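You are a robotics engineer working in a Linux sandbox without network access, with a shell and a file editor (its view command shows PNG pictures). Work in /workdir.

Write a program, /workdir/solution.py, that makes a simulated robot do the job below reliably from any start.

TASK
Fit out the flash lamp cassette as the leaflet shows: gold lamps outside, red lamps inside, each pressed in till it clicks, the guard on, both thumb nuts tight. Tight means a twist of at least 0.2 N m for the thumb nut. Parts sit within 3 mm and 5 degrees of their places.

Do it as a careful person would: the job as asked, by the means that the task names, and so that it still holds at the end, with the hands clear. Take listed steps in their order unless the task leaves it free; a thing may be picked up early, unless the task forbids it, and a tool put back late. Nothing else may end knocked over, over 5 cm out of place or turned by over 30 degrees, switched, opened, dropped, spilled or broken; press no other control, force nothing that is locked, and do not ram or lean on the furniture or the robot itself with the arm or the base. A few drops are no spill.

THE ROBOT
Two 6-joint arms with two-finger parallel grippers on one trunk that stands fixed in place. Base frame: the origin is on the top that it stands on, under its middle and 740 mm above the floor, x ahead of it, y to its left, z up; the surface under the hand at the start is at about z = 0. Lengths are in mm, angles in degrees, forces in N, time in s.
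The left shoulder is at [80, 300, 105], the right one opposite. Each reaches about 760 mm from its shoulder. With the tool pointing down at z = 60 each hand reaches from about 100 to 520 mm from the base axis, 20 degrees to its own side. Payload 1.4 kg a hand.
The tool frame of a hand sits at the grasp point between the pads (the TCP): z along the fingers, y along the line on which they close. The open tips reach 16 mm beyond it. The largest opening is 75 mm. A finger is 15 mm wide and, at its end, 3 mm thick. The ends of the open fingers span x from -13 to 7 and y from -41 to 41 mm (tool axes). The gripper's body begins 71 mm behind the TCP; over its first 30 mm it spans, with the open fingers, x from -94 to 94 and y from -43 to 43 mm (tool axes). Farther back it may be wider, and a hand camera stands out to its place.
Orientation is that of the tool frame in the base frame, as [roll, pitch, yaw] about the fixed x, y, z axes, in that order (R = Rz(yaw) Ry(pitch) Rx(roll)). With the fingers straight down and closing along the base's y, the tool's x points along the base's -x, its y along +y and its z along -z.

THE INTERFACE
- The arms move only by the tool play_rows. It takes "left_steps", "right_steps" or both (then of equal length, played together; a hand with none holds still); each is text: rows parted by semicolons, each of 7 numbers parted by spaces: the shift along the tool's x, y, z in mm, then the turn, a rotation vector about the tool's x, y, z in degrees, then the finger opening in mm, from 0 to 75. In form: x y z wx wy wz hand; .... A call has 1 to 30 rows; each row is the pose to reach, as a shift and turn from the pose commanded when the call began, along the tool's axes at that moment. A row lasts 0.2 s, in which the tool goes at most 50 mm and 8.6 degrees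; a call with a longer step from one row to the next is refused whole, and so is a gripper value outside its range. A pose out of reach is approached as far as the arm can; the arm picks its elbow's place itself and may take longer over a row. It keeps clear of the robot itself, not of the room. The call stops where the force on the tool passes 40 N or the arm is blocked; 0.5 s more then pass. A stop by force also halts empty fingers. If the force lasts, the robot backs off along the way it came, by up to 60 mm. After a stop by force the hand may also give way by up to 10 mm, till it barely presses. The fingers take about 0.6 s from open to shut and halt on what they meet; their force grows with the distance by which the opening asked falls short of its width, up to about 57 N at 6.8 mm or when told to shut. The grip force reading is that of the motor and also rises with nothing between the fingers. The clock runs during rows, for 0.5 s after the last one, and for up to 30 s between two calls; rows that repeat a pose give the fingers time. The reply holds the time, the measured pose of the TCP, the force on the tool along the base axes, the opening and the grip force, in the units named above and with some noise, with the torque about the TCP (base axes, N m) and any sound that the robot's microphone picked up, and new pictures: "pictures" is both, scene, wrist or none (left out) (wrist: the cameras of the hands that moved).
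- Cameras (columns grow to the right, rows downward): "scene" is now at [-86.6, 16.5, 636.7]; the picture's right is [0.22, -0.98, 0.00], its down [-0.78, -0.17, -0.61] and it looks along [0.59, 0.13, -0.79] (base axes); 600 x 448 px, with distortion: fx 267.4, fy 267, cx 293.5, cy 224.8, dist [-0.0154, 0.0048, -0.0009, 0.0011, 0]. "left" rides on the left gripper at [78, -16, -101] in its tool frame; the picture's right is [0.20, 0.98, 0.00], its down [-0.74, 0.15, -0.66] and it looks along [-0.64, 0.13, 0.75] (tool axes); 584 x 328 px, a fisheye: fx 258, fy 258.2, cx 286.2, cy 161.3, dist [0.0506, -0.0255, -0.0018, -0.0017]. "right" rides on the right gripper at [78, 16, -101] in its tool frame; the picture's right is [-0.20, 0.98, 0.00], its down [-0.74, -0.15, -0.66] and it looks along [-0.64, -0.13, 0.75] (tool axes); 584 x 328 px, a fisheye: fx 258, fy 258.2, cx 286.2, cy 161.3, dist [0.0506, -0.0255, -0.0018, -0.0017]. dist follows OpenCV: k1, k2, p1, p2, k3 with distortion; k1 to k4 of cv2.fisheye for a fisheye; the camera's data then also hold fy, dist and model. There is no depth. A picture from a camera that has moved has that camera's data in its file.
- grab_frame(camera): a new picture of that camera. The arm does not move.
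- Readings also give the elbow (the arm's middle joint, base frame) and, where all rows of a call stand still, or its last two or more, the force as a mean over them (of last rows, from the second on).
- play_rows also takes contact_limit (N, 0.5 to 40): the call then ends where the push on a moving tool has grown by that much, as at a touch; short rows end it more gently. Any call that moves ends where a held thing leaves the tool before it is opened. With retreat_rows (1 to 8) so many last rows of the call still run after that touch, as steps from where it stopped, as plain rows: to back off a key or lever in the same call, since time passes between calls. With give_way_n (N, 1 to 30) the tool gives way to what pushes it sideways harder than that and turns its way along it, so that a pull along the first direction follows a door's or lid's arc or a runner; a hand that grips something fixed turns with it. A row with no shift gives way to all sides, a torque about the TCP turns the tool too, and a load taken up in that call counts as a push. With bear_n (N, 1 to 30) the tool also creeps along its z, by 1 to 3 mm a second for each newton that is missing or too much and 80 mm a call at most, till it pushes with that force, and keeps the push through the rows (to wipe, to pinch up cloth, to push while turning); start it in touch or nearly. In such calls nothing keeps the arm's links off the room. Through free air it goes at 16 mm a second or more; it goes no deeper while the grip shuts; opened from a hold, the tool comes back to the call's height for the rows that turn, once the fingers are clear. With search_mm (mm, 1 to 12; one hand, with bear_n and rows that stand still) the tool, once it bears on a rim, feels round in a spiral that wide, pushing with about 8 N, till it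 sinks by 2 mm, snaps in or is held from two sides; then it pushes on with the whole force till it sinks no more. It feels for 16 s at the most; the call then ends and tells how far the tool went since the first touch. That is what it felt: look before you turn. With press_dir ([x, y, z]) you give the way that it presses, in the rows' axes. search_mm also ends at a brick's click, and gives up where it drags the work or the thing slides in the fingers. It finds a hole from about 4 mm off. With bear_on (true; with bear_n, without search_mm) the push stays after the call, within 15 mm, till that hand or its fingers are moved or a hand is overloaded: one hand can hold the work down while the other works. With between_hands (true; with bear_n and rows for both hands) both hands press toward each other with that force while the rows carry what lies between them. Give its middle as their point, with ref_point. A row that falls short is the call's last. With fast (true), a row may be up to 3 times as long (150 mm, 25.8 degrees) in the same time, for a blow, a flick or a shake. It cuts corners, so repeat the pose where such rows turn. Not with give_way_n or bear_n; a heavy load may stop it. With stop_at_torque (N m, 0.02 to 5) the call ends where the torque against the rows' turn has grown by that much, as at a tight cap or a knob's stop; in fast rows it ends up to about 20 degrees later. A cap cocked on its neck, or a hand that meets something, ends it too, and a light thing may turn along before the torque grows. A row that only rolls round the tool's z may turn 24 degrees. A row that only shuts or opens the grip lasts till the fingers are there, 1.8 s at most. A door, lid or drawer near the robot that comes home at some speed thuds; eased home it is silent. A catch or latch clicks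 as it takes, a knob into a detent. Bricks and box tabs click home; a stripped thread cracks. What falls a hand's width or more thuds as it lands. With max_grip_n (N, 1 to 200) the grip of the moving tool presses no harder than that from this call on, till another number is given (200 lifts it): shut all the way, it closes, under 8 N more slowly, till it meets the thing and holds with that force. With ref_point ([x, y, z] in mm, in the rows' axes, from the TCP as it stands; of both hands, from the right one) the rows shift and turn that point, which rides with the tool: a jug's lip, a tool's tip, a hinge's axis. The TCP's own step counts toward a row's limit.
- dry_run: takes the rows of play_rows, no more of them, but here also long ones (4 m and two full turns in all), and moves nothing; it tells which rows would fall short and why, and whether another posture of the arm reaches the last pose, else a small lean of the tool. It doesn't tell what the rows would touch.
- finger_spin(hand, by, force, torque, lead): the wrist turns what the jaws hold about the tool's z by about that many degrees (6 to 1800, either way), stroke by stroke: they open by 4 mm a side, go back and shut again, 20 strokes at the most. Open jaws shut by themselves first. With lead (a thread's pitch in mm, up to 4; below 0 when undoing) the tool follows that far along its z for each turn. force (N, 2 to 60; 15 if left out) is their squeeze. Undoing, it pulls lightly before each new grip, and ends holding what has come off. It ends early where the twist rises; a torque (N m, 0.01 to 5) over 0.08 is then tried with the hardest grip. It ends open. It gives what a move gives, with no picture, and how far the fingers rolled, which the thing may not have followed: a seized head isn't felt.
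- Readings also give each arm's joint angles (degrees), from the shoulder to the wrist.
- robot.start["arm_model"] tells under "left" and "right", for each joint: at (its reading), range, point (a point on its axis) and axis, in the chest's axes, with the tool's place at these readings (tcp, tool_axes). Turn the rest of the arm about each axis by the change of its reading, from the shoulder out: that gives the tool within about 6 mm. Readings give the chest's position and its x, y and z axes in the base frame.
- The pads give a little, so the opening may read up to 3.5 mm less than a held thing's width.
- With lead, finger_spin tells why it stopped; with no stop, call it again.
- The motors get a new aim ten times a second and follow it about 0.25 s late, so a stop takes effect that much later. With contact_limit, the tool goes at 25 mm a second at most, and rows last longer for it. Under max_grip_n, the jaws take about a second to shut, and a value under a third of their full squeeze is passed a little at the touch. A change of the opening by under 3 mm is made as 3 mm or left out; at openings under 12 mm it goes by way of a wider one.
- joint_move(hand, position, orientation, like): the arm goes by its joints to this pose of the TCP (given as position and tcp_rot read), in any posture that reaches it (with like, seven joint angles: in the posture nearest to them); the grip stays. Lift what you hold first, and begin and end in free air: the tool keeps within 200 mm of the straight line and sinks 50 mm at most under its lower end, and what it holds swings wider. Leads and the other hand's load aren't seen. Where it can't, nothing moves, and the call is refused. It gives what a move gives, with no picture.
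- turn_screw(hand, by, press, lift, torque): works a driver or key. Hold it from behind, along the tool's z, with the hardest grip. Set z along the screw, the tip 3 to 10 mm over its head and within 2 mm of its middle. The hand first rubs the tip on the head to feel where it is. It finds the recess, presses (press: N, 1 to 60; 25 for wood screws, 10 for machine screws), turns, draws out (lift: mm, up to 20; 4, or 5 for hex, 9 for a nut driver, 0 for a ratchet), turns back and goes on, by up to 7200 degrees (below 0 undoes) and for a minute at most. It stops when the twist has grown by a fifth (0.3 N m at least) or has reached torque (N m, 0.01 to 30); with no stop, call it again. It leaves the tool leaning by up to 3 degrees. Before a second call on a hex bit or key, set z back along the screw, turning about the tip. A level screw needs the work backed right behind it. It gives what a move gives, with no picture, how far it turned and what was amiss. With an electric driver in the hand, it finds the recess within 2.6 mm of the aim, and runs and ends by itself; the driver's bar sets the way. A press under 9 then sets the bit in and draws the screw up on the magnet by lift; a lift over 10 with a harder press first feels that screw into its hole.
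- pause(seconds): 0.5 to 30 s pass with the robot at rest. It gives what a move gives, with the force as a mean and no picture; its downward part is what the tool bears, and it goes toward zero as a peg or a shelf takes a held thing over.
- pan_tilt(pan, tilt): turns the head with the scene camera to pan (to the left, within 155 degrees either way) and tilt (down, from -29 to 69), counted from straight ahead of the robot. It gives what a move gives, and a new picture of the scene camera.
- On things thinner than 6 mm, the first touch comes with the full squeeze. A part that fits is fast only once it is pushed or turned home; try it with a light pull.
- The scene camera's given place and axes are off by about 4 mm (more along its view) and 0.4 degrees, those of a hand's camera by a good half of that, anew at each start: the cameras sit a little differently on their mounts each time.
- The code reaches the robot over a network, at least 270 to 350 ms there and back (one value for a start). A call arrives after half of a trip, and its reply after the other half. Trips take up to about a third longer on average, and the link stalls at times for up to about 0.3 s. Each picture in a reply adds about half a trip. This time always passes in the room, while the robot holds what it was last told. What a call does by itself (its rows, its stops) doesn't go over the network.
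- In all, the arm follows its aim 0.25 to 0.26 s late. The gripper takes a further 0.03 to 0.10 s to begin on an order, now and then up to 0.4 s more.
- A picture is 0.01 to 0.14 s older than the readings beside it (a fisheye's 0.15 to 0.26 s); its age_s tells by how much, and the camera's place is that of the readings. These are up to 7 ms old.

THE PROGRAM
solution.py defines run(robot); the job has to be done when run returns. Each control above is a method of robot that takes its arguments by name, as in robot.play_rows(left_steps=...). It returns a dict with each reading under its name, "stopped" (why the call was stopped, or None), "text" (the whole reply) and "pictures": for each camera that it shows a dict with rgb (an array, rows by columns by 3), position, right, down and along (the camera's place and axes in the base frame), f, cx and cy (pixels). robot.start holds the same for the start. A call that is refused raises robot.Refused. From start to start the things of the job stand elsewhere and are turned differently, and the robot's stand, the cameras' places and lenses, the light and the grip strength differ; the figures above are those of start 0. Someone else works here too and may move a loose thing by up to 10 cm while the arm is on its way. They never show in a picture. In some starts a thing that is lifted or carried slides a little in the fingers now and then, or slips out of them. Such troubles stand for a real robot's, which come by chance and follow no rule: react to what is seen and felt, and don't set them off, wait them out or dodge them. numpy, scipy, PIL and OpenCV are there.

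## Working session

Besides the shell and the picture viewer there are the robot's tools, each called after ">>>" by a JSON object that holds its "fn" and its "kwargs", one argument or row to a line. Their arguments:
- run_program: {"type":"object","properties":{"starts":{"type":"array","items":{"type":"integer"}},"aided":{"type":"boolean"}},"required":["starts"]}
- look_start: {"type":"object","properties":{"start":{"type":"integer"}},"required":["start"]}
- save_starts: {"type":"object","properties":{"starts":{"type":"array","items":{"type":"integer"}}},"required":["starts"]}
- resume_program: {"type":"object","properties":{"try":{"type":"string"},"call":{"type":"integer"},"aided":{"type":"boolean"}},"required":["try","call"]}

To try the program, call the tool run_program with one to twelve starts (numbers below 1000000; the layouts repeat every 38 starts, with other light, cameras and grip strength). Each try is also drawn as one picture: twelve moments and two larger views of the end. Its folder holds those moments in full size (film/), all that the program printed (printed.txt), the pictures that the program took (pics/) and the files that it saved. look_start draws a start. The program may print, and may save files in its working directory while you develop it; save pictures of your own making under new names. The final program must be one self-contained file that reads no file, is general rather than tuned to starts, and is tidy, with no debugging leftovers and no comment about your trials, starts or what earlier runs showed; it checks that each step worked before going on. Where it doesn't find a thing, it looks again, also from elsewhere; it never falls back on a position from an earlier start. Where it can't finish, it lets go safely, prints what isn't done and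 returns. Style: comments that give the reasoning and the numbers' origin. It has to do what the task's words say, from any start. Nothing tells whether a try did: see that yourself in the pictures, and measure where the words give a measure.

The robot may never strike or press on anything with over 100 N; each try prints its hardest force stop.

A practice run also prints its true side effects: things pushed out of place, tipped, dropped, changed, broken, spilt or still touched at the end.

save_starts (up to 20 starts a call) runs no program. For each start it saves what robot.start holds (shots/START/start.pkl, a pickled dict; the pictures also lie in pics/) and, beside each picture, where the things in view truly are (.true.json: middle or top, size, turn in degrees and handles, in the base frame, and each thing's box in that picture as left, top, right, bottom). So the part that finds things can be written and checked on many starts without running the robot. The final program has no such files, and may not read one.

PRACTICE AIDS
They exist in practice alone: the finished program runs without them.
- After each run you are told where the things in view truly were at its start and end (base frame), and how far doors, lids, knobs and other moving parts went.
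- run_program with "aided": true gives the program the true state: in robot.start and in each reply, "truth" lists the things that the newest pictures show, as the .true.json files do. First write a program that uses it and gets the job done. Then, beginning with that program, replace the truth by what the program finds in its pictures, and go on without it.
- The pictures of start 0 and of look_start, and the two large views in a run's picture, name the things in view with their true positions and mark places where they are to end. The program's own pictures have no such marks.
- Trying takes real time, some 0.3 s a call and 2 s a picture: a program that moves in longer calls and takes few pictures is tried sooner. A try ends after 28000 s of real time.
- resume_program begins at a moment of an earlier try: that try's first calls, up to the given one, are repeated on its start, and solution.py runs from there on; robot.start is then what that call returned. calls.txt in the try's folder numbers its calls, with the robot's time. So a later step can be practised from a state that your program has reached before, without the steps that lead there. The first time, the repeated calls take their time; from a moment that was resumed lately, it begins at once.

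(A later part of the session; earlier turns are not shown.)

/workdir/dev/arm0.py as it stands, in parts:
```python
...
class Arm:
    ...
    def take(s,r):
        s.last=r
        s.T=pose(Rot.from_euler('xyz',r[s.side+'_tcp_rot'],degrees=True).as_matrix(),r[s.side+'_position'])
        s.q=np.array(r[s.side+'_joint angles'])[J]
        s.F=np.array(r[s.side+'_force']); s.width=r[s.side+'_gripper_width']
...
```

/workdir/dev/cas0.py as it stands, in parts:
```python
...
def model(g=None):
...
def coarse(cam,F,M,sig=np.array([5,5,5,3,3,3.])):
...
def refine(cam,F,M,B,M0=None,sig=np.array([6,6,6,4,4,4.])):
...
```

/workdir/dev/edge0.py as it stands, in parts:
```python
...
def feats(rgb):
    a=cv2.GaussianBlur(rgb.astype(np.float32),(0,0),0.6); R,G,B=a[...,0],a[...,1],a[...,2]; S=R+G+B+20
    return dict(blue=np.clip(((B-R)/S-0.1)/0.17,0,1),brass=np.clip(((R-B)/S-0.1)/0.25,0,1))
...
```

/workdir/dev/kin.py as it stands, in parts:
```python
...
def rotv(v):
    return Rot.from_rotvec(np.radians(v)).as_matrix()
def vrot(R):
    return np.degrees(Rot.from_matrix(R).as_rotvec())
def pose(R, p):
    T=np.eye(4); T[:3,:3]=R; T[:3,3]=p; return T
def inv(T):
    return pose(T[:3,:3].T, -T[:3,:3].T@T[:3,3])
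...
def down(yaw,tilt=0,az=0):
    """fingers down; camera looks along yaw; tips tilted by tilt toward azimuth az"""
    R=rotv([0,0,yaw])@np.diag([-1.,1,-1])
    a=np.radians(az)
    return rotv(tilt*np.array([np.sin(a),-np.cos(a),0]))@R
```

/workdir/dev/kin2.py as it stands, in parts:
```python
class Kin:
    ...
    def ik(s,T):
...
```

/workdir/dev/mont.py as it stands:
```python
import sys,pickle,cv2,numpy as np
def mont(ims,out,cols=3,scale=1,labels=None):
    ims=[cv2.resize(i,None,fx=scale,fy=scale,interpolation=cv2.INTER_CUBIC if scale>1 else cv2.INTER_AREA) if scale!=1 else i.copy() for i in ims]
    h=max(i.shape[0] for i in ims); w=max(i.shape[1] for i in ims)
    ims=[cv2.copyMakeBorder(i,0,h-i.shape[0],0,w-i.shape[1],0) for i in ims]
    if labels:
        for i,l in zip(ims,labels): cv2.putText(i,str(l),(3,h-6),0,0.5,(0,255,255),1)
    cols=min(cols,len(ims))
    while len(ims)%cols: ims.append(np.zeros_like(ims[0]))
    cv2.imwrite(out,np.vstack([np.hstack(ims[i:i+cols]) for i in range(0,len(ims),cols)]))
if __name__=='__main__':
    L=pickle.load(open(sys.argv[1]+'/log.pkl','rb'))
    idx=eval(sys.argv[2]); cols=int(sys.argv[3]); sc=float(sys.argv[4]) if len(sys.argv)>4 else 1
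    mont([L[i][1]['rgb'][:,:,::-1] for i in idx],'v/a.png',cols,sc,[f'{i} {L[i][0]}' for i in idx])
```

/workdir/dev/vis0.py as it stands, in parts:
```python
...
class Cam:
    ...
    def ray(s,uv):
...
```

View /workdir/v/a.png

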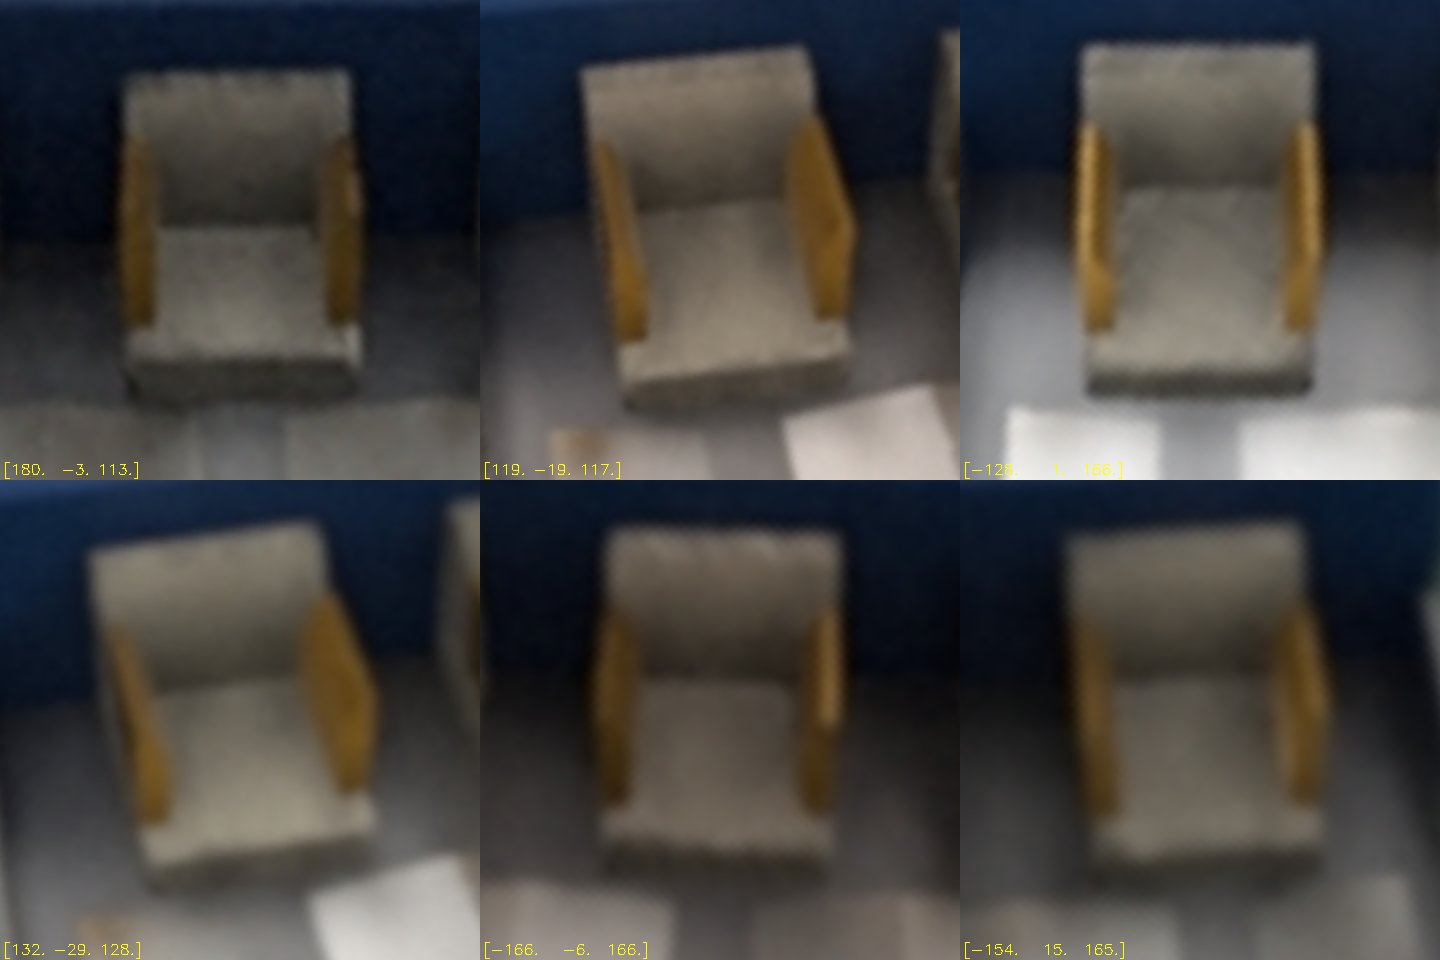

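```bash
cd /workdir; cat > dev/t11.py <<'E'
import sys,pickle,json
sys.path.insert(0,'dev')
from vis0 import *
np.set_printoptions(precision=2,suppress=True,linewidth=200)
rows={c:[] for c in ('scene','left','right')}; tips={'left':[],'right':[]}; avg={'left':[],'right':[]}
for s in range(38):
    d=pickle.load(open(f'shots/{s}/start.pkl','rb'))
    for c in rows:
        a=cv2.GaussianBlur(d['pictures'][c]['rgb'].astype(np.float32),(0,0),1.5).reshape(-1,3)
        lg=np.log(a+1); u=lg[:,1]-lg[:,0]; v=lg[:,1]-lg[:,2]
        m=(u+v>0.25)&(u>0.05)&(v>-0.05)&(a[:,1]>45)
        t=np.median(a[m],0); rows[c].append([*t,np.log(t[1]/t[0]),np.log(t[1]/t[2]),m.mean()])
        if c!='scene': avg[c].append(d['pictures'][c]['rgb'])
for c in rows:
    r=np.array(rows[c]); print(c,'min',r.min(0),'med',np.median(r,0),'max',r.max(0))
from mont import mont
mont([np.median(np.array(avg[c]),0).astype(np.uint8)[90:200,170:410,::-1] for c in avg]+[avg[c][5][90:200,170:410,::-1] for c in avg],'v/a.png',2,3.5)
print([ (pickle.load(open(f'shots/{s}/start.pkl','rb'))['pictures']['left']['cx']) for s in range(8)])
E
python3 dev/t11.py
```

```text
scene min [68.73 89.51 77.81  0.14  0.06  0.25] med [ 80.95 100.1   89.85   0.22   0.12   0.33] max [ 95.08 114.17 100.64   0.29   0.18   0.46]
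left min [62.97 81.04 70.06  0.17  0.09  0.28] med [78.05 97.07 85.91  0.22  0.12  0.4 ] max [ 93.52 118.68 107.39   0.26   0.18   0.59]
right min [72.5  87.77 75.66  0.12  0.02  0.4 ] med [ 83.77 106.    94.38   0.22   0.12   0.46] max [103.75 129.18 115.1    0.41   0.2    0.54]
[286.2, 286.2, 286.2, 286.2, 286.2, 286.2, 286.2, 286.2]
```

View /workdir/v/a.png

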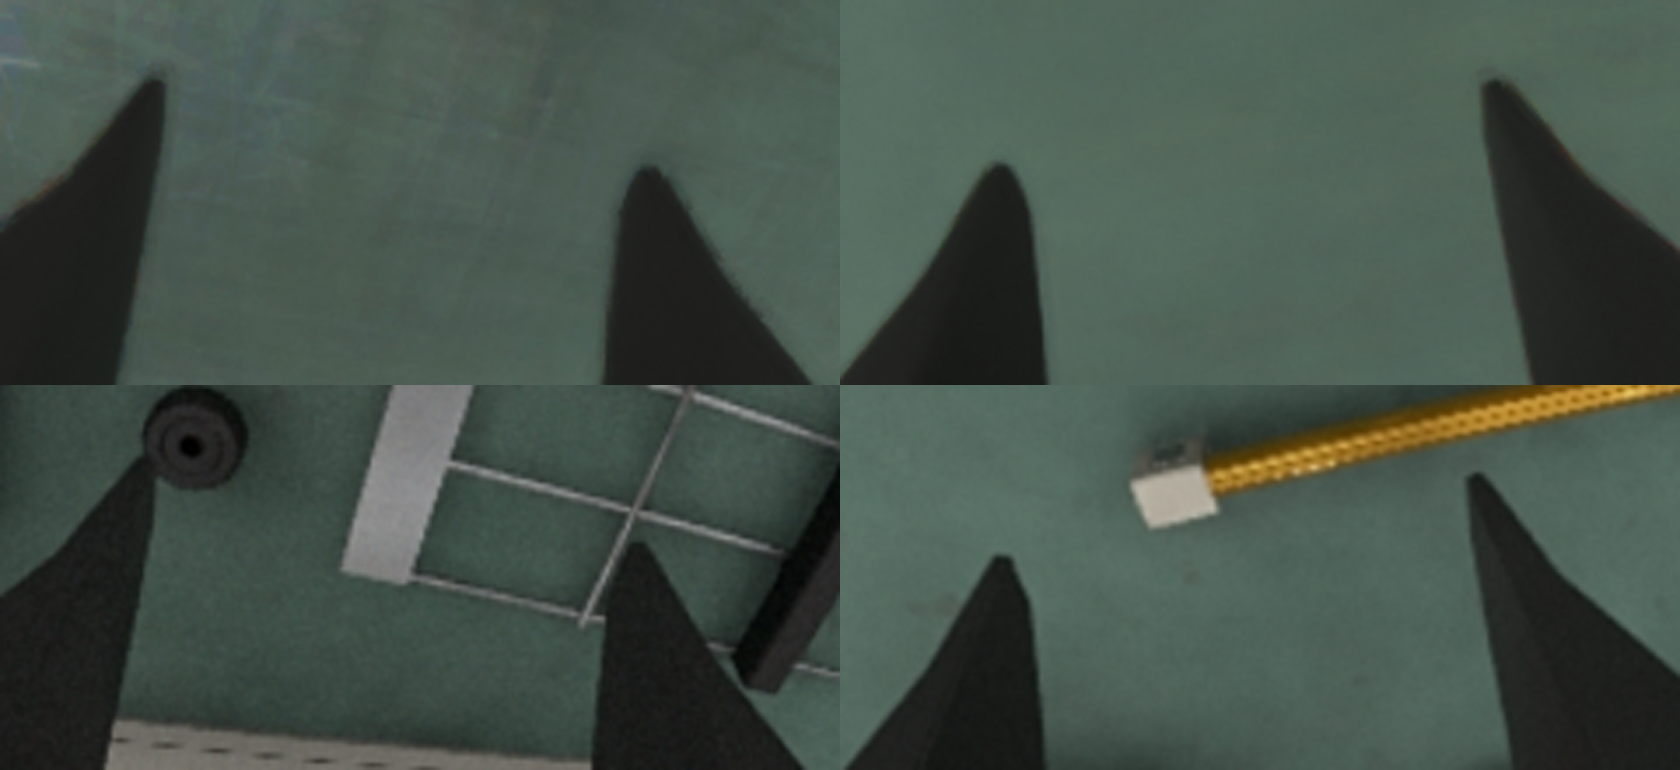

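```bash
cd /workdir; cat > dev/t12.py <<'E'
import sys,pickle,json
sys.path.insert(0,'dev')
from vis0 import *
from scipy.ndimage import map_coordinates
np.set_printoptions(precision=2,suppress=True,linewidth=200)
for c in ('left','right'):
    ims=[];Ms=[]
    for s in range(38):
        d=pickle.load(open(f'shots/{s}/start.pkl','rb')); cam=Cam(d['pictures'][c]); ims.append(cam.rgb)
        T=pose(Rot.from_euler('xyz',d[c+'_tcp_rot'],degrees=True).as_matrix(),d[c+'_position']); Ms.append(inv(T)@cam.T)
    Ms=np.array(Ms); M=pose(Rot.from_matrix(Ms[:,:3,:3]).mean().as_matrix(),Ms[:,:3,3].mean(0))
    print(c,M[:3,3],Ms[:,:3,3].std(0),vrot(M[:3,:3]))
    med=np.median(np.array(ims),0)[...,1].astype(np.float32)
    sh=[]
    for tip in ([(214,114),(355,138)] if c=='left' else [(216,137),(357,113)]):
        x,y=tip; t=np.clip(med[y-6:y+26,x-18:x+18],35,80); S=[]
        for im in ims:
            g=np.clip(im[y-16:y+36,x-28:x+28,1].astype(np.float32),35,80); r=cv2.matchTemplate(g,t,cv2.TM_SQDIFF); j=np.unravel_index(r.argmin(),r.shape); S.append([j[1]-10,j[0]-10])
        print('  shifts',np.mean(S,0),np.std(S,0),np.abs(S).max(0))
        sub=med[y-6:y+10,x-8:x+8]; yy,xx=np.nonzero(cv2.resize(sub,None,fx=8,fy=8,interpolation=cv2.INTER_CUBIC)<65); top=yy.min(); u=np.array([x-8+(xx[yy<top+6].mean()+.5)/8-.5,y-6+(top+.5)/8-.5])
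        v=M[:3,:3]@cam.ray(u); o=M[:3,3]; print('  tip px',u,'at z=16',o+v*(16-o[2])/v[2])
L=pickle.load(open('runs/003_start0/log.pkl','rb'))
im=L[15][1]['rgb']; from mont import mont
mont([im[100:328,180:420,::-1]],'v/a.png',1,3.5)
E
python3 dev/t12.py
```

```text
left [  78.27  -16.11 -100.57] [0.74 0.75 0.18] [-34.34 -27.97  74.7 ]
  shifts [ 0.58 -0.45] [2.98 3.82] [10 10]
  tip px [213.18 111.69] at z=16 [  5.07 -40.36  16.  ]
  shifts [ 0.13 -1.  ] [3.28 3.38] [ 9 10]
  tip px [355.15 136.81] at z=16 [ 4.77 38.92 16.  ]
right [  78.04   16.29 -100.92] [0.72 0.72 0.18] [-29.51 -36.26  96.82]
  shifts [ 0.26 -0.21] [2.3  2.76] [5 6]
  tip px [215.3  136.44] at z=16 [  4.78 -39.98  16.  ]
  shifts [ 0.21 -0.05] [3.26 3.68] [ 7 10]
  tip px [356.87 112.19] at z=16 [ 4.49 39.29 16.  ]
```

View /workdir/v/a.png

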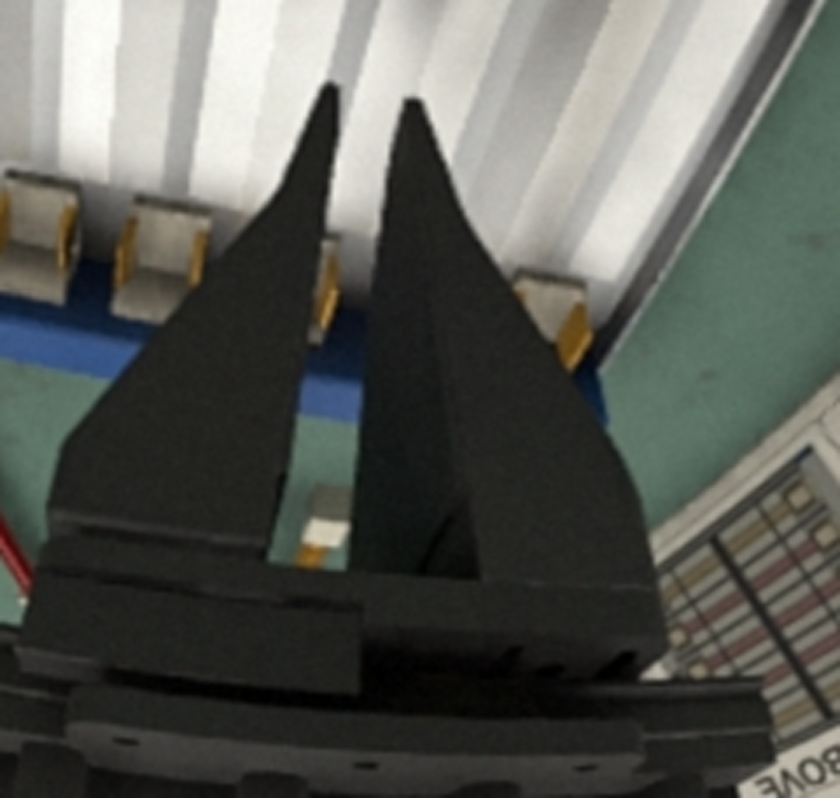

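```bash
cd /workdir; cat > dev/e3.py <<'E'
def run(robot):
    A=Arm(robot,'left'); K=Kin(robot.start,'left'); out=[]
    def play(Ts,tag,g=20,**kw):
        r=robot.play_rows(left_steps=A.rows(Ts,g),**kw); A.cmd=Ts[-1]; A.take(r)
        out.append((tag,A.cmd.copy(),A.T.copy(),K.ik(A.cmd),K.ik(A.T),A.F,r['time'])); return r
    def lin(T,n): 
        D=T[:3,3]-A.cmd[:3,3]; w=vrot(A.cmd[:3,:3].T@T[:3,:3])
        return [pose(A.cmd[:3,:3]@rotv(w*k/n),A.cmd[:3,3]+D*k/n) for k in range(1,n+1)]
    T0=pose(down(0),[470,250,90])
    play(lin(T0,6)+[T0]*3,'go')
    r=robot.joint_move(hand='left',position=[470,250,90],orientation=[180,0,180]); A.take(r); A.cmd=T0
    print(r['text'][:300])
    q0=K.ik(T0); F0=T0@inv(K.m.fk(q0))
    fk=lambda q:F0@K.m.fk(q)
    for v in list(np.arange(0,1.21,.15))+list(np.arange(1.05,-1.21,-.15))+list(np.arange(-1.05,0.01,.15)):
        play([fk(q0+v*np.array([1,1,-1,1,1,1]))]*3,'ramp')
    rng=np.random.default_rng(0)
    for amp,n,rep in ((0.9,28,1),(0.9,14,2),(0.6,12,1),(0.5,20,1)):
        for k in range(5):
            play([fk(q0+rng.uniform(-2,2,6))]*3,'away'); play([T0]*3,'back')
            play([fk(q0+amp*(1-i/n)*(-1)**i*np.array([1,1,-1,1,1,1])) for i in range(n) for _ in range(rep)]+[T0]*2,f'dith{amp},{n},{rep}')
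    T1=pose(down(0),[470,250,30]); play(lin(T1,4)+[T1]*3,'go')
    for kw in (dict(contact_limit=4),dict(contact_limit=8),dict(bear_n=5)):
        T2=pose(down(0),[470,250,0])
        r=play(lin(T2,15) if 'bear_n' not in kw else [T1]*15,'touch',**kw); print(kw,r['stopped'],'|',[l for l in r['text'].split('\n') if not l.startswith(('right','chest','head','left_j','left_e'))])
        A.cmd=A.T.copy(); play([A.cmd]*3,'hold'); print(A.T[:3,3],A.F)
        play(lin(T1,4)+[T1]*3,'up'); print(A.T[:3,3])
        r=robot.joint_move(hand='left',position=[470,250,30],orientation=[180,0,180]); A.take(r); A.cmd=T1; print(A.T[:3,3],r['time'])
    pickle.dump(out,open('log.pkl','wb'))
E
cat dev/kin.py dev/kin2.py dev/arm0.py dev/e3.py > solution.py
```

```text
(no output)
```

>>> {"fn": "run_program", "kwargs": {
  "starts": [2]
}}

```text
start 2: the program ran to its end; ended at 242 s after 108 calls; force stops 0; side effects: none; picture: runs/005_start2/film.png
truly, at the start (base frame, mm): lamp cassette middle [421.0, 67.0, 27.0], turned -90.0 degrees; lamp guard middle [300.0, 484.0, 10.0], turned -74.0 degrees; quartz lamp middle [337.0, -203.0, 9.0], turned -89.0 degrees; quartz lamp middle [189.0, -125.0, 9.0], turned 91.0 degrees; quartz lamp middle [391.0, -221.0, 9.0], turned -87.0 degrees; quartz lamp middle [558.0, -302.0, 9.0], turned 112.0 degrees; quartz lamp middle [472.0, -220.0, 9.0], turned 94.0 degrees; thumb nut middle [253.0, 172.0, 9.0], turned 168.0 degrees; thumb nut middle [307.0, 264.0, 9.0], turned -12.0 degrees; leaflet middle [703.0, 189.0, 133.0], turned -92.0 degrees; terminal block middle [718.0, -450.0, 12.0], turned 91.0 degrees; parts bin middle [719.0, -460.0, 38.0], turned -86.0 degrees
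truly, at the end (base frame, mm): lamp cassette middle [421.0, 67.0, 27.0], turned -90.0 degrees; lamp guard middle [300.0, 484.0, 10.0], turned -74.0 degrees; quartz lamp middle [337.0, -203.0, 9.0], turned -89.0 degrees; quartz lamp middle [189.0, -125.0, 9.0], turned 91.0 degrees; quartz lamp middle [391.0, -221.0, 9.0], turned -87.0 degrees; quartz lamp middle [558.0, -302.0, 9.0], turned 112.0 degrees; quartz lamp middle [472.0, -220.0, 9.0], turned 94.0 degrees; thumb nut middle [253.0, 172.0, 9.0], turned 168.0 degrees; thumb nut middle [307.0, 264.0, 9.0], turned -12.0 degrees; leaflet middle [703.0, 189.0, 133.0], turned -92.0 degrees; terminal block middle [718.0, -450.0, 12.0], turned 91.0 degrees; parts bin middle [719.0, -460.0, 38.0], turned -86.0 degrees
time: 3.5
left_position: [486.2, 249.1, 86.5]
left_tcp_rot: [-179.5, 3.9, 179.9]
left_force: [-4.2, -0.6, -2.2]
left_torque: [-0.04, -0.41, -0.04]
left_gripper_width: 20.4
left_grasp_force: 0.1
left_joint angles: [6.2, 45.0, 0.0, 50.2, 80.8, 90.0, 6.1]
left_elbow: [265.2, 277.9, 291.9]
right_positio
{'contact_limit': 4} stopped in row 3 (left hand): the force on the tool changed by as much as was asked; the commanded pose now lies on the row's line, as far along as the tool got | ['time: 222.6', 'left_position: [469.6, 250.7, 25.7]', 'left_tcp_rot: [180.0, -0.3, 180.0]', 'left_force: [-1.9, 0.0, -1.3]', 'left_torque: [-0.01, 0.0, 0.01]', 'left_gripper_width: 20.4', 'left_grasp_force: 0.1', "left joints allow a turn about the tool's z of: [130.0, -110.0]", "stopped in row 3 (left hand): the force on the tool changed by as much as was asked; the commanded pose now lies on the row's line, as far along as the tool got"]
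[469.6 250.7  25.8] [-0.6 -0.9  0.1]
[470.5 250.   28.4]
[470.  250.   29.2] 227.2
{'contact_limit': 8} stopped in row 6 (left hand): the force on the tool changed by as much as was asked; the commanded pose now lies on the row's line, as far along as the tool got | ['time: 229.2', 'left_position: [469.7, 251.0, 22.1]', 'left_tcp_rot: [-180.0, -0.1, -179.9]', 'left_force: [1.0, 0.0, 0.0]', 'left_torque: [0.04, 0.01, 0.0]', 'left_gripper_width: 20.4', 'left_grasp_force: 0.0', "left joints allow a turn about the tool's z of: [130.0, -110.0]", "stopped in row 6 (left hand): the force on the tool changed by as much as was asked; the commanded pose now lies on the row's line, as far along as the tool got"]
[469.7 250.5  22. ] [ 0.   0.  -0.2]
[470.1 249.8  29.2]
[470.3 250.1  29.3] 233.8
{'bear_n': 5} None | ['time: 237.6', 'left_position: [471.1, 250.0, 15.5]', 'left_tcp_rot: [180.0, 0.7, -179.9]', 'left_force: [3.4, -0.7, 6.1]', 'left_mean force: [2.78, -0.29, 4.4]', 'left_torque: [-0.01, 0.08, -0.02]', 'left_gripper_width: 20.4', 'left_grasp_force: 0.0', "left joints allow a turn about the tool's z of: [130.0, -110.0]"]
[471.1 250.   15.6] [4.5 0.1 7.1]
[468.9 250.1  18.7]
[468.8 249.8  26. ] 242.2
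```

```bash
cd /workdir; python3 - <<'E'
import pickle,numpy as np
np.set_printoptions(precision=2,suppress=True,linewidth=200)
o=pickle.load(open('runs/005_start2/log.pkl','rb'))
d=pickle.load(open('shots/2/start.pkl','rb')); print(d['left_position'],d['left_tcp_rot'])
print(o[0][2][:3,3],o[0][3],o[0][4])
q0=o[1][3]; qm=o[1][4]
for t,c,m,qc,q,F,tm in o[1:34]: print(t,round((qc-q0)[0],2),(q-qm)*[1,1,-1,1,1,1],m[:3,3],F)
for t,c,m,qc,q,F,tm in o[34:]:
    if t.startswith('dith'): print(t,m[:3,3],q-qm,'  before',b)
    b=m[:3,3]
E
```

```text
[397.6, 297.1, 102.5] [-179.8, -1.1, -180.0]
[486.2 249.2  86.5] [ 6.26 45.3  49.43 85.27 90.    6.26] [ 6.12 45.11 50.02 80.94 89.91  6.01]
ramp 0.0 [ 0.  0. -0.  0.  0.  0.] [486.3 249.1  86.5] [-2.6  1.8 -2.1]
ramp 0.15 [0.04 0.05 0.28 0.13 0.02 0.14] [486.7 248.7  87.3] [-3.   1.2 -3. ]
ramp 0.3 [ 0.34  0.14  0.47 -0.14  0.28  0.33] [488.3 246.9  87.3] [-4.4  1.1 -1.6]
ramp 0.45 [0.48 0.26 0.66 0.02 0.28 0.48] [488.1 245.7  87.2] [-0.7  0.4 -0.9]
ramp 0.6 [ 0.47  0.46  0.84 -0.1   0.29  0.47] [489.2 245.7  86.4] [-4.6  0.9 -2.7]
ramp 0.75 [ 0.81  0.51  0.83 -0.09  0.8   0.7 ] [489.  244.5  86. ] [-1.4  0.5 -0.5]
ramp 0.9 [ 0.93  0.56  0.98 -0.09  0.82  0.82] [489.4 243.5  86.2] [-1.9  0.7 -1.2]
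ramp 1.05 [ 1.06  1.11  1.78 -0.12  1.06  0.85] [492.1 242.8  85.3] [-3.5  0.1 -3. ]
ramp 1.2 [ 1.2   1.39  2.05 -0.11  1.11  1.38] [492.8 241.4  84.4] [-4.4  1.4 -4. ]
ramp 1.05 [ 1.17  1.31  2.2  -0.19  1.14  1.36] [493.7 241.6  85.5] [-4.   0.9 -3.8]
ramp 0.9 [ 1.05  1.18  1.15 -0.02  0.99  1.25] [489.4 242.7  82.4] [ 1.2 -0.2 -1.2]
ramp 0.75 [ 1.01  1.05  0.95 -0.18  1.    1.2 ] [489.5 243.1  82.5] [-2.3 -0.3 -2.3]
ramp 0.6 [0.77 1.12 1.57 0.03 0.82 0.96] [490.9 244.4  84.5] [-0.5  0.2 -1.8]
ramp 0.45 [0.77 1.12 1.57 0.03 0.82 0.96] [490.9 244.4  84.5] [ 0.   0.6 -2. ]
ramp 0.3 [ 0.61  0.88  1.07 -0.02  0.8   0.91] [489.6 245.7  84.3] [ 0.7 -0.9 -1.2]
ramp 0.15 [ 0.36  0.46  0.81 -0.02  0.4   0.75] [488.9 246.7  86.3] [ 9.4 -1.   1.1]
ramp 0.0 [0.34 0.56 0.64 0.03 0.46 0.74] [488.1 247.1  85. ] [ 1.2 -0.2 -1. ]
ramp -0.15 [0.29 0.54 0.61 0.02 0.46 0.69] [488.1 247.5  85. ] [ 1.5  0.  -2.2]
ramp -0.3 [-0.07 -0.09  0.26  0.04 -0.07  0.03] [487.1 249.3  88.2] [-8.9  1.  -4.5]
ramp -0.45 [-0.08 -0.06  0.55  0.1  -0.04  0.12] [487.9 249.3  89.1] [-1.4 -0.1 -2. ]
ramp -0.6 [-0.38 -0.04  0.41  0.11 -0.37 -0.08] [487.5 250.8  88.5] [-0.2  0.4 -1.2]
ramp -0.75 [-0.48 -0.16  0.06  0.09 -0.4  -0.18] [486.5 251.7  88. ] [ 0.4 -0.5 -0.7]
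ramp -0.9 [-0.61 -0.13  0.13  0.12 -0.41 -0.31] [486.7 252.7  88. ] [-0.7 -0.2 -1. ]
ramp -1.05 [-0.8  -0.59 -0.42  0.1  -0.72 -0.39] [485.  253.4  89.2] [ 1.9 -0.6  0.3]
ramp -1.2 [-0.87 -0.52 -0.24  0.22 -0.73 -0.47] [485.2 254.   89.5] [ 1.1 -0.3 -0.5]
ramp -1.05 [-0.85 -0.76 -0.7   0.2  -0.75 -0.45] [483.7 253.9  89.4] [ 2.1 -0.7 -1.2]
ramp -0.9 [-0.71 -0.63 -0.83  0.34 -0.69 -0.51] [482.5 253.2  88. ] [-1.6  0.5 -2.6]
ramp -0.75 [-0.67 -0.72 -0.73  0.24 -0.66 -0.47] [483.3 252.9  89. ] [-1.7  0.  -2.4]
ramp -0.6 [-0.64 -0.71 -0.71  0.24 -0.66 -0.43] [483.3 252.6  89. ] [-2.5 -0.1 -1.5]
ramp -0.45 [-0.46 -0.54 -0.15  0.04 -0.49 -0.36] [486.  251.4  89.8] [-3.7  0.9 -2.8]
ramp -0.3 [-0.43 -0.49 -0.05  0.09 -0.49 -0.33] [486.1 251.2  89.9] [-2.5  0.6 -0.8]
ramp -0.15 [-0.08  0.4   1.27 -0.06 -0.21 -0.09] [490.9 248.7  88.6] [-4.9 -0.2 -2.4]
ramp 0.0 [-0.03  0.44  1.29  0.02 -0.22 -0.04] [490.6 248.3  88.4] [-1.2  0.8 -1.2]
dith0.9,28,1 [489.1 247.8  86.8] [ 0.13  0.48 -0.95  0.07  0.06  0.23]   before [487.6 247.4  86.8]
dith0.9,28,1 [488.2 248.1  86.2] [ 0.1   0.41 -0.66  0.06  0.04  0.2 ]   before [488.1 247.8  84.1]
dith0.9,28,1 [488.3 248.   86.2] [ 0.11  0.45 -0.73  0.09  0.04  0.21]   before [486.3 247.6  90. ]
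dith0.9,28,1 [488.4 248.5  86.2] [ 0.09  0.48 -0.8   0.13  0.13  0.09]   before [489.5 249.4  86.9]
dith0.9,28,1 [487.1 248.6  86.4] [ 0.07  0.16 -0.27  0.02  0.14  0.37]   before [490.5 248.1  89.3]
dith0.9,14,2 [489.6 248.2  88.8] [ 0.12  0.16 -0.9  -0.05  0.21  0.31]   before [489.6 247.2  88.9]
dith0.9,14,2 [489.  247.6  88.3] [ 0.16  0.23 -0.87  0.05  0.09  0.35]   before [488.7 248.7  83.7]
dith0.9,14,2 [489.7 248.3  88.4] [ 0.11  0.18 -0.83 -0.13  0.2   0.21]   before [492.7 247.2  89.5]
dith0.9,14,2 [489.7 248.3  85.9] [ 0.09  0.64 -1.02 -0.    0.16  0.29]   before [489.  249.6  83.5]
dith0.9,14,2 [489.3 248.2  86.6] [ 0.07  0.52 -0.97  0.06  0.06  0.27]   before [489.2 249.1  89.7]
dith0.6,12,1 [489.9 247.8  88.2] [ 0.13  0.39 -1.15  0.06  0.1   0.32]   before [487.5 248.4  88.2]
dith0.6,12,1 [490.2 248.1  88.7] [ 0.13  0.23 -1.   -0.11  0.22  0.32]   before [486.4 248.4  84.3]
dith0.6,12,1 [490.4 247.9  88. ] [ 0.08  0.39 -1.11 -0.09 -0.    0.17]   before [488.2 248.7  83.3]
dith0.6,12,1 [489.6 247.9  87.1] [ 0.12  0.52 -1.1   0.08  0.07  0.21]   before [487.6 247.9  87. ]
dith0.6,12,1 [489.9 248.2  87.5] [ 0.09  0.5  -1.16  0.07  0.06 -0.01]   before [487.8 247.7  84.5]
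dith0.5,20,1 [489.9 248.   88.3] [ 0.1   0.39 -1.17  0.08  0.1   0.3 ]   before [490.  246.6  84.2]
dith0.5,20,1 [488.4 248.5  87. ] [ 0.08  0.22 -0.54 -0.07  0.16  0.28]   before [487.2 250.   85.7]
dith0.5,20,1 [487.4 248.4  85.5] [ 0.1   0.38 -0.44  0.07  0.11  0.2 ]   before [486.6 247.3  85.1]
dith0.5,20,1 [489.3 248.4  86.6] [ 0.07  0.36 -0.71 -0.15  0.06  0.06]   before [487.4 250.1  84.5]
dith0.5,20,1 [488.1 248.6  88.2] [ 0.05  0.01 -0.46 -0.05  0.06  0.15]   before [490.  247.6  87.4]
```

```bash
cd /workdir; python3 - <<'E'
s=open('dev/e3.py').read()
s=s.replace("[470,250,90]","[440,250,60]").replace("    print(r['text'][:300])\n","")
a=s.index("    T1=pose"); b=s.index("    pickle.dump")
s=s[:a]+'''    for k in range(8):
        play([fk(q0+rng.uniform(-2,2,6))]*3,'away'); play([T0]*3,'servo0')
        for i in range(5):
            e=q0-K.ik(A.T); play([fk(K.ik(A.cmd)+e*.7)]*3,'servo')
'''+s[b:]
s=s.replace("((0.9,28,1),(0.9,14,2),(0.6,12,1),(0.5,20,1))","((0.9,28,1),(0.6,12,1),(0,12,1))")
open('dev/e3.py','w').write(s)
E
cat dev/kin.py dev/kin2.py dev/arm0.py dev/e3.py > solution.py
cat > dev/t13.py <<'E'
import sys,pickle,json
sys.path.insert(0,'dev')
from cas0 import *
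np.set_printoptions(precision=1,suppress=True,linewidth=200)
B=model()
for s in range(38):
    d=pickle.load(open(f'shots/{s}/start.pkl','rb')); c=[t for t in json.load(open(f'shots/{s}/pics/000_scene.true.json'))['things'] if t['name']=='lamp cassette'][0]
    C=pose(rotv([0,0,c['yaw']]),[*c['centre'][:2],0]); cam=Cam(d['pictures']['left']); F=feats(cam.rgb); M0=inv(cam.T)@C
    if c['centre'][1]<100 and s not in (2,29): continue
    try:
        M,H,cc,res=refine(cam,F,coarse(cam,F,M0,np.array([5,5,5,5,5,4.])),B,M0); T=C@inv(M)
        print(s,d['left_position'][2],(np.abs(res)<.7).sum(),T[:3,3]-cam.T[:3,3],vrot(T[:3,:3]@cam.T[:3,:3].T))
    except Exception as e: print(s,'x')
E
python3 dev/t13.py
```

```text
0 114.0 237 [ 1.  -2.4  4.1] [-0.8  1.1  1.9]
1 114.9 276 [3.6 3.5 3.3] [ 0.2  2.3 -2.4]
2 102.5 4 [ 1.6 -0.3  1.3] [-0.9 -3.6  1.5]
4 114.0 231 [-5.1  1.5  2.6] [-1.2 -1.4  0.2]
7 114.5 128 [-1.4 -4.5  2.3] [ 0.8 -1.5  1.2]
8 103.9 265 [7.8 2.9 6.1] [-0.3  3.7 -1.6]
9 113.4 142 [ 6.4 -4.5 -0. ] [-0.9  1.8  1.8]
12 110.5 92 [ 0.2 -4.6  7.3] [ 2.6  1.9 -0.1]
16 113.8 236 [-1.3 -1.5 -1. ] [-2.3 -1.5  2.8]
18 108.5 122 [-1.   1.   5.2] [ 0.3  2.2 -1. ]
19 113.9 276 [-1.9  0.5  1.4] [ 1.5  0.5 -2.2]
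20 113.7 130 [-0.7  1.4  4.8] [-2.5  0.1  1.4]
21 105.1 195 [6.9 0.4 8.7] [-2.8  3.7  3.5]
23 118.0 141 [-1.9 -1.4 -1.6] [-0.9 -1.6  2.5]
24 116.3 110 [-3.1 -0.8  0.3] [-1.2 -2.8  0.9]
25 116.0 148 [-12.1   2.6  -4. ] [ 2.8 -2.6  4. ]
26 124.1 147 [ 0.8 -3.4 -4. ] [-1.3 -0.4  4.5]
27 114.1 104 [-3.9  3.1  2.6] [ 0.4 -1.4 -2. ]
28 113.4 189 [ 0.8 -5.5  6. ] [1.3 0.4 0.8]
29 102.0 127 [-0.7  5.5  1.1] [-2.3  2.1 -1.7]
31 104.7 149 [ 5.5 -1.   2.2] [ 1.5  0.7 -1.3]
35 105.5 149 [ 1.5 -6.9  0.3] [ 0.6 -2.   3.9]
37 112.6 80 [-3.8 -7.1  0.8] [-0.7 -6.6  1.5]
```

>>> {"fn": "run_program", "kwargs": {
  "starts": [2],
  "aided": true
}}

```text
start 2: the program ran to its end; ended at 242 s after 136 calls; force stops 0; side effects: none; picture: runs/006_start2/film.png
truly, at the start (base frame, mm): lamp cassette middle [421.0, 67.0, 27.0], turned -90.0 degrees; lamp guard middle [300.0, 484.0, 10.0], turned -74.0 degrees; quartz lamp middle [337.0, -203.0, 9.0], turned -89.0 degrees; quartz lamp middle [189.0, -125.0, 9.0], turned 91.0 degrees; quartz lamp middle [391.0, -221.0, 9.0], turned -87.0 degrees; quartz lamp middle [558.0, -302.0, 9.0], turned 112.0 degrees; quartz lamp middle [472.0, -220.0, 9.0], turned 94.0 degrees; thumb nut middle [253.0, 172.0, 9.0], turned 168.0 degrees; thumb nut middle [307.0, 264.0, 9.0], turned -12.0 degrees; leaflet middle [703.0, 189.0, 133.0], turned -92.0 degrees; terminal block middle [718.0, -450.0, 12.0], turned 91.0 degrees; parts bin middle [719.0, -460.0, 38.0], turned -86.0 degrees
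truly, at the end (base frame, mm): lamp cassette middle [421.0, 67.0, 27.0], turned -90.0 degrees; lamp guard middle [300.0, 484.0, 10.0], turned -74.0 degrees; quartz lamp middle [337.0, -203.0, 9.0], turned -89.0 degrees; quartz lamp middle [189.0, -125.0, 9.0], turned 91.0 degrees; quartz lamp middle [391.0, -221.0, 9.0], turned -87.0 degrees; quartz lamp middle [558.0, -302.0, 9.0], turned 112.0 degrees; quartz lamp middle [472.0, -220.0, 9.0], turned 94.0 degrees; thumb nut middle [253.0, 172.0, 9.0], turned 168.0 degrees; thumb nut middle [307.0, 264.0, 9.0], turned -12.0 degrees; leaflet middle [703.0, 189.0, 133.0], turned -92.0 degrees; terminal block middle [718.0, -450.0, 12.0], turned 91.0 degrees; parts bin middle [719.0, -460.0, 38.0], turned -86.0 degrees
```

```bash
cd /workdir && ls -la . dev runs
```

```text
.:
total 48
drwxr-xr-x  8 agent agent 4096 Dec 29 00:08 .
drwxr-xr-x 22 root  root  4096 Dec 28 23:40 ..
drwxr-xr-x  2 agent agent 4096 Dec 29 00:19 dev
-rw-r--r--  1 agent agent  744 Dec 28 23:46 dump.py
drwxr-xr-x  2 agent agent 4096 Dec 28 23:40 pics
drwxr-xr-x  9 agent agent 4096 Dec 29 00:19 runs
drwxr-xr-x 40 agent agent 4096 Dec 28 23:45 shots
-rw-r--r--  1 agent agent 6498 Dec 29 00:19 solution.py
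drwxr-xr-x  3 agent agent 4096 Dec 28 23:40 start0
drwxr-xr-x  2 agent agent 4096 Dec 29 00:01 v

dev:
total 100
drwxr-xr-x 2 agent agent 4096 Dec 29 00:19 .
drwxr-xr-x 8 agent agent 4096 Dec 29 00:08 ..
-rw-r--r-- 1 agent agent 1686 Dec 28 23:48 arm0.py
-rw-r--r-- 1 agent agent 3033 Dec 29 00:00 cas0.py
-rw-r--r-- 1 agent agent 1567 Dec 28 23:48 e1.py
-rw-r--r-- 1 agent agent 2091 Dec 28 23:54 e2.py
-rw-r--r-- 1 agent agent 1423 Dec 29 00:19 e3.py
-rw-r--r-- 1 agent agent 3203 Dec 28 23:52 edge0.py
-rw-r--r-- 1 agent agent 1879 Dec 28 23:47 kin.py
-rw-r--r-- 1 agent agent 1510 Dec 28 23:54 kin2.py
-rw-r--r-- 1 agent agent  926 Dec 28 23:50 mont.py
-rw-r--r-- 1 agent agent  706 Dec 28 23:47 t1.py
-rw-r--r-- 1 agent agent 1123 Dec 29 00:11 t10.py
-rw-r--r-- 1 agent agent 1064 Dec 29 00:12 t11.py
-rw-r--r-- 1 agent agent 1535 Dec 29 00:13 t12.py
-rw-r--r-- 1 agent agent  755 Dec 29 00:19 t13.py
-rw-r--r-- 1 agent agent 2240 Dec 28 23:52 t2.py
-rw-r--r-- 1 agent agent 3378 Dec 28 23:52 t3.py
-rw-r--r-- 1 agent agent  834 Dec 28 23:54 t4.py
-rw-r--r-- 1 agent agent  647 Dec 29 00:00 t5.py
-rw-r--r-- 1 agent agent 1939 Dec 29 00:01 t6.py
-rw-r--r-- 1 agent agent 2790 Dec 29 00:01 t7.py
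-rw-r--r-- 1 agent agent 2775 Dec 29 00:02 t8.py
-rw-r--r-- 1 agent agent 3151 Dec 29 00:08 t9.py
-rw-r--r-- 1 agent agent 1384 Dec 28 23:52 vis0.py

runs:
total 36
drwxr-xr-x 9 agent agent 4096 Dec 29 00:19 .
drwxr-xr-x 8 agent agent 4096 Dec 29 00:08 ..
drwxr-xr-x 4 agent agent 4096 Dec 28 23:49 003_start0
drwxr-xr-x 4 agent agent 4096 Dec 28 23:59 004_start14
drwxr-xr-x 4 agent agent 4096 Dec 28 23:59 004_start30
drwxr-xr-x 4 agent agent 4096 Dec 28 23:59 004_start48
drwxr-xr-x 4 agent agent 4096 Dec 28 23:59 004_start6
drwxr-xr-x 4 agent agent 4096 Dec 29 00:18 005_start2
drwxr-xr-x 4 agent agent 4096 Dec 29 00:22 006_start2
```

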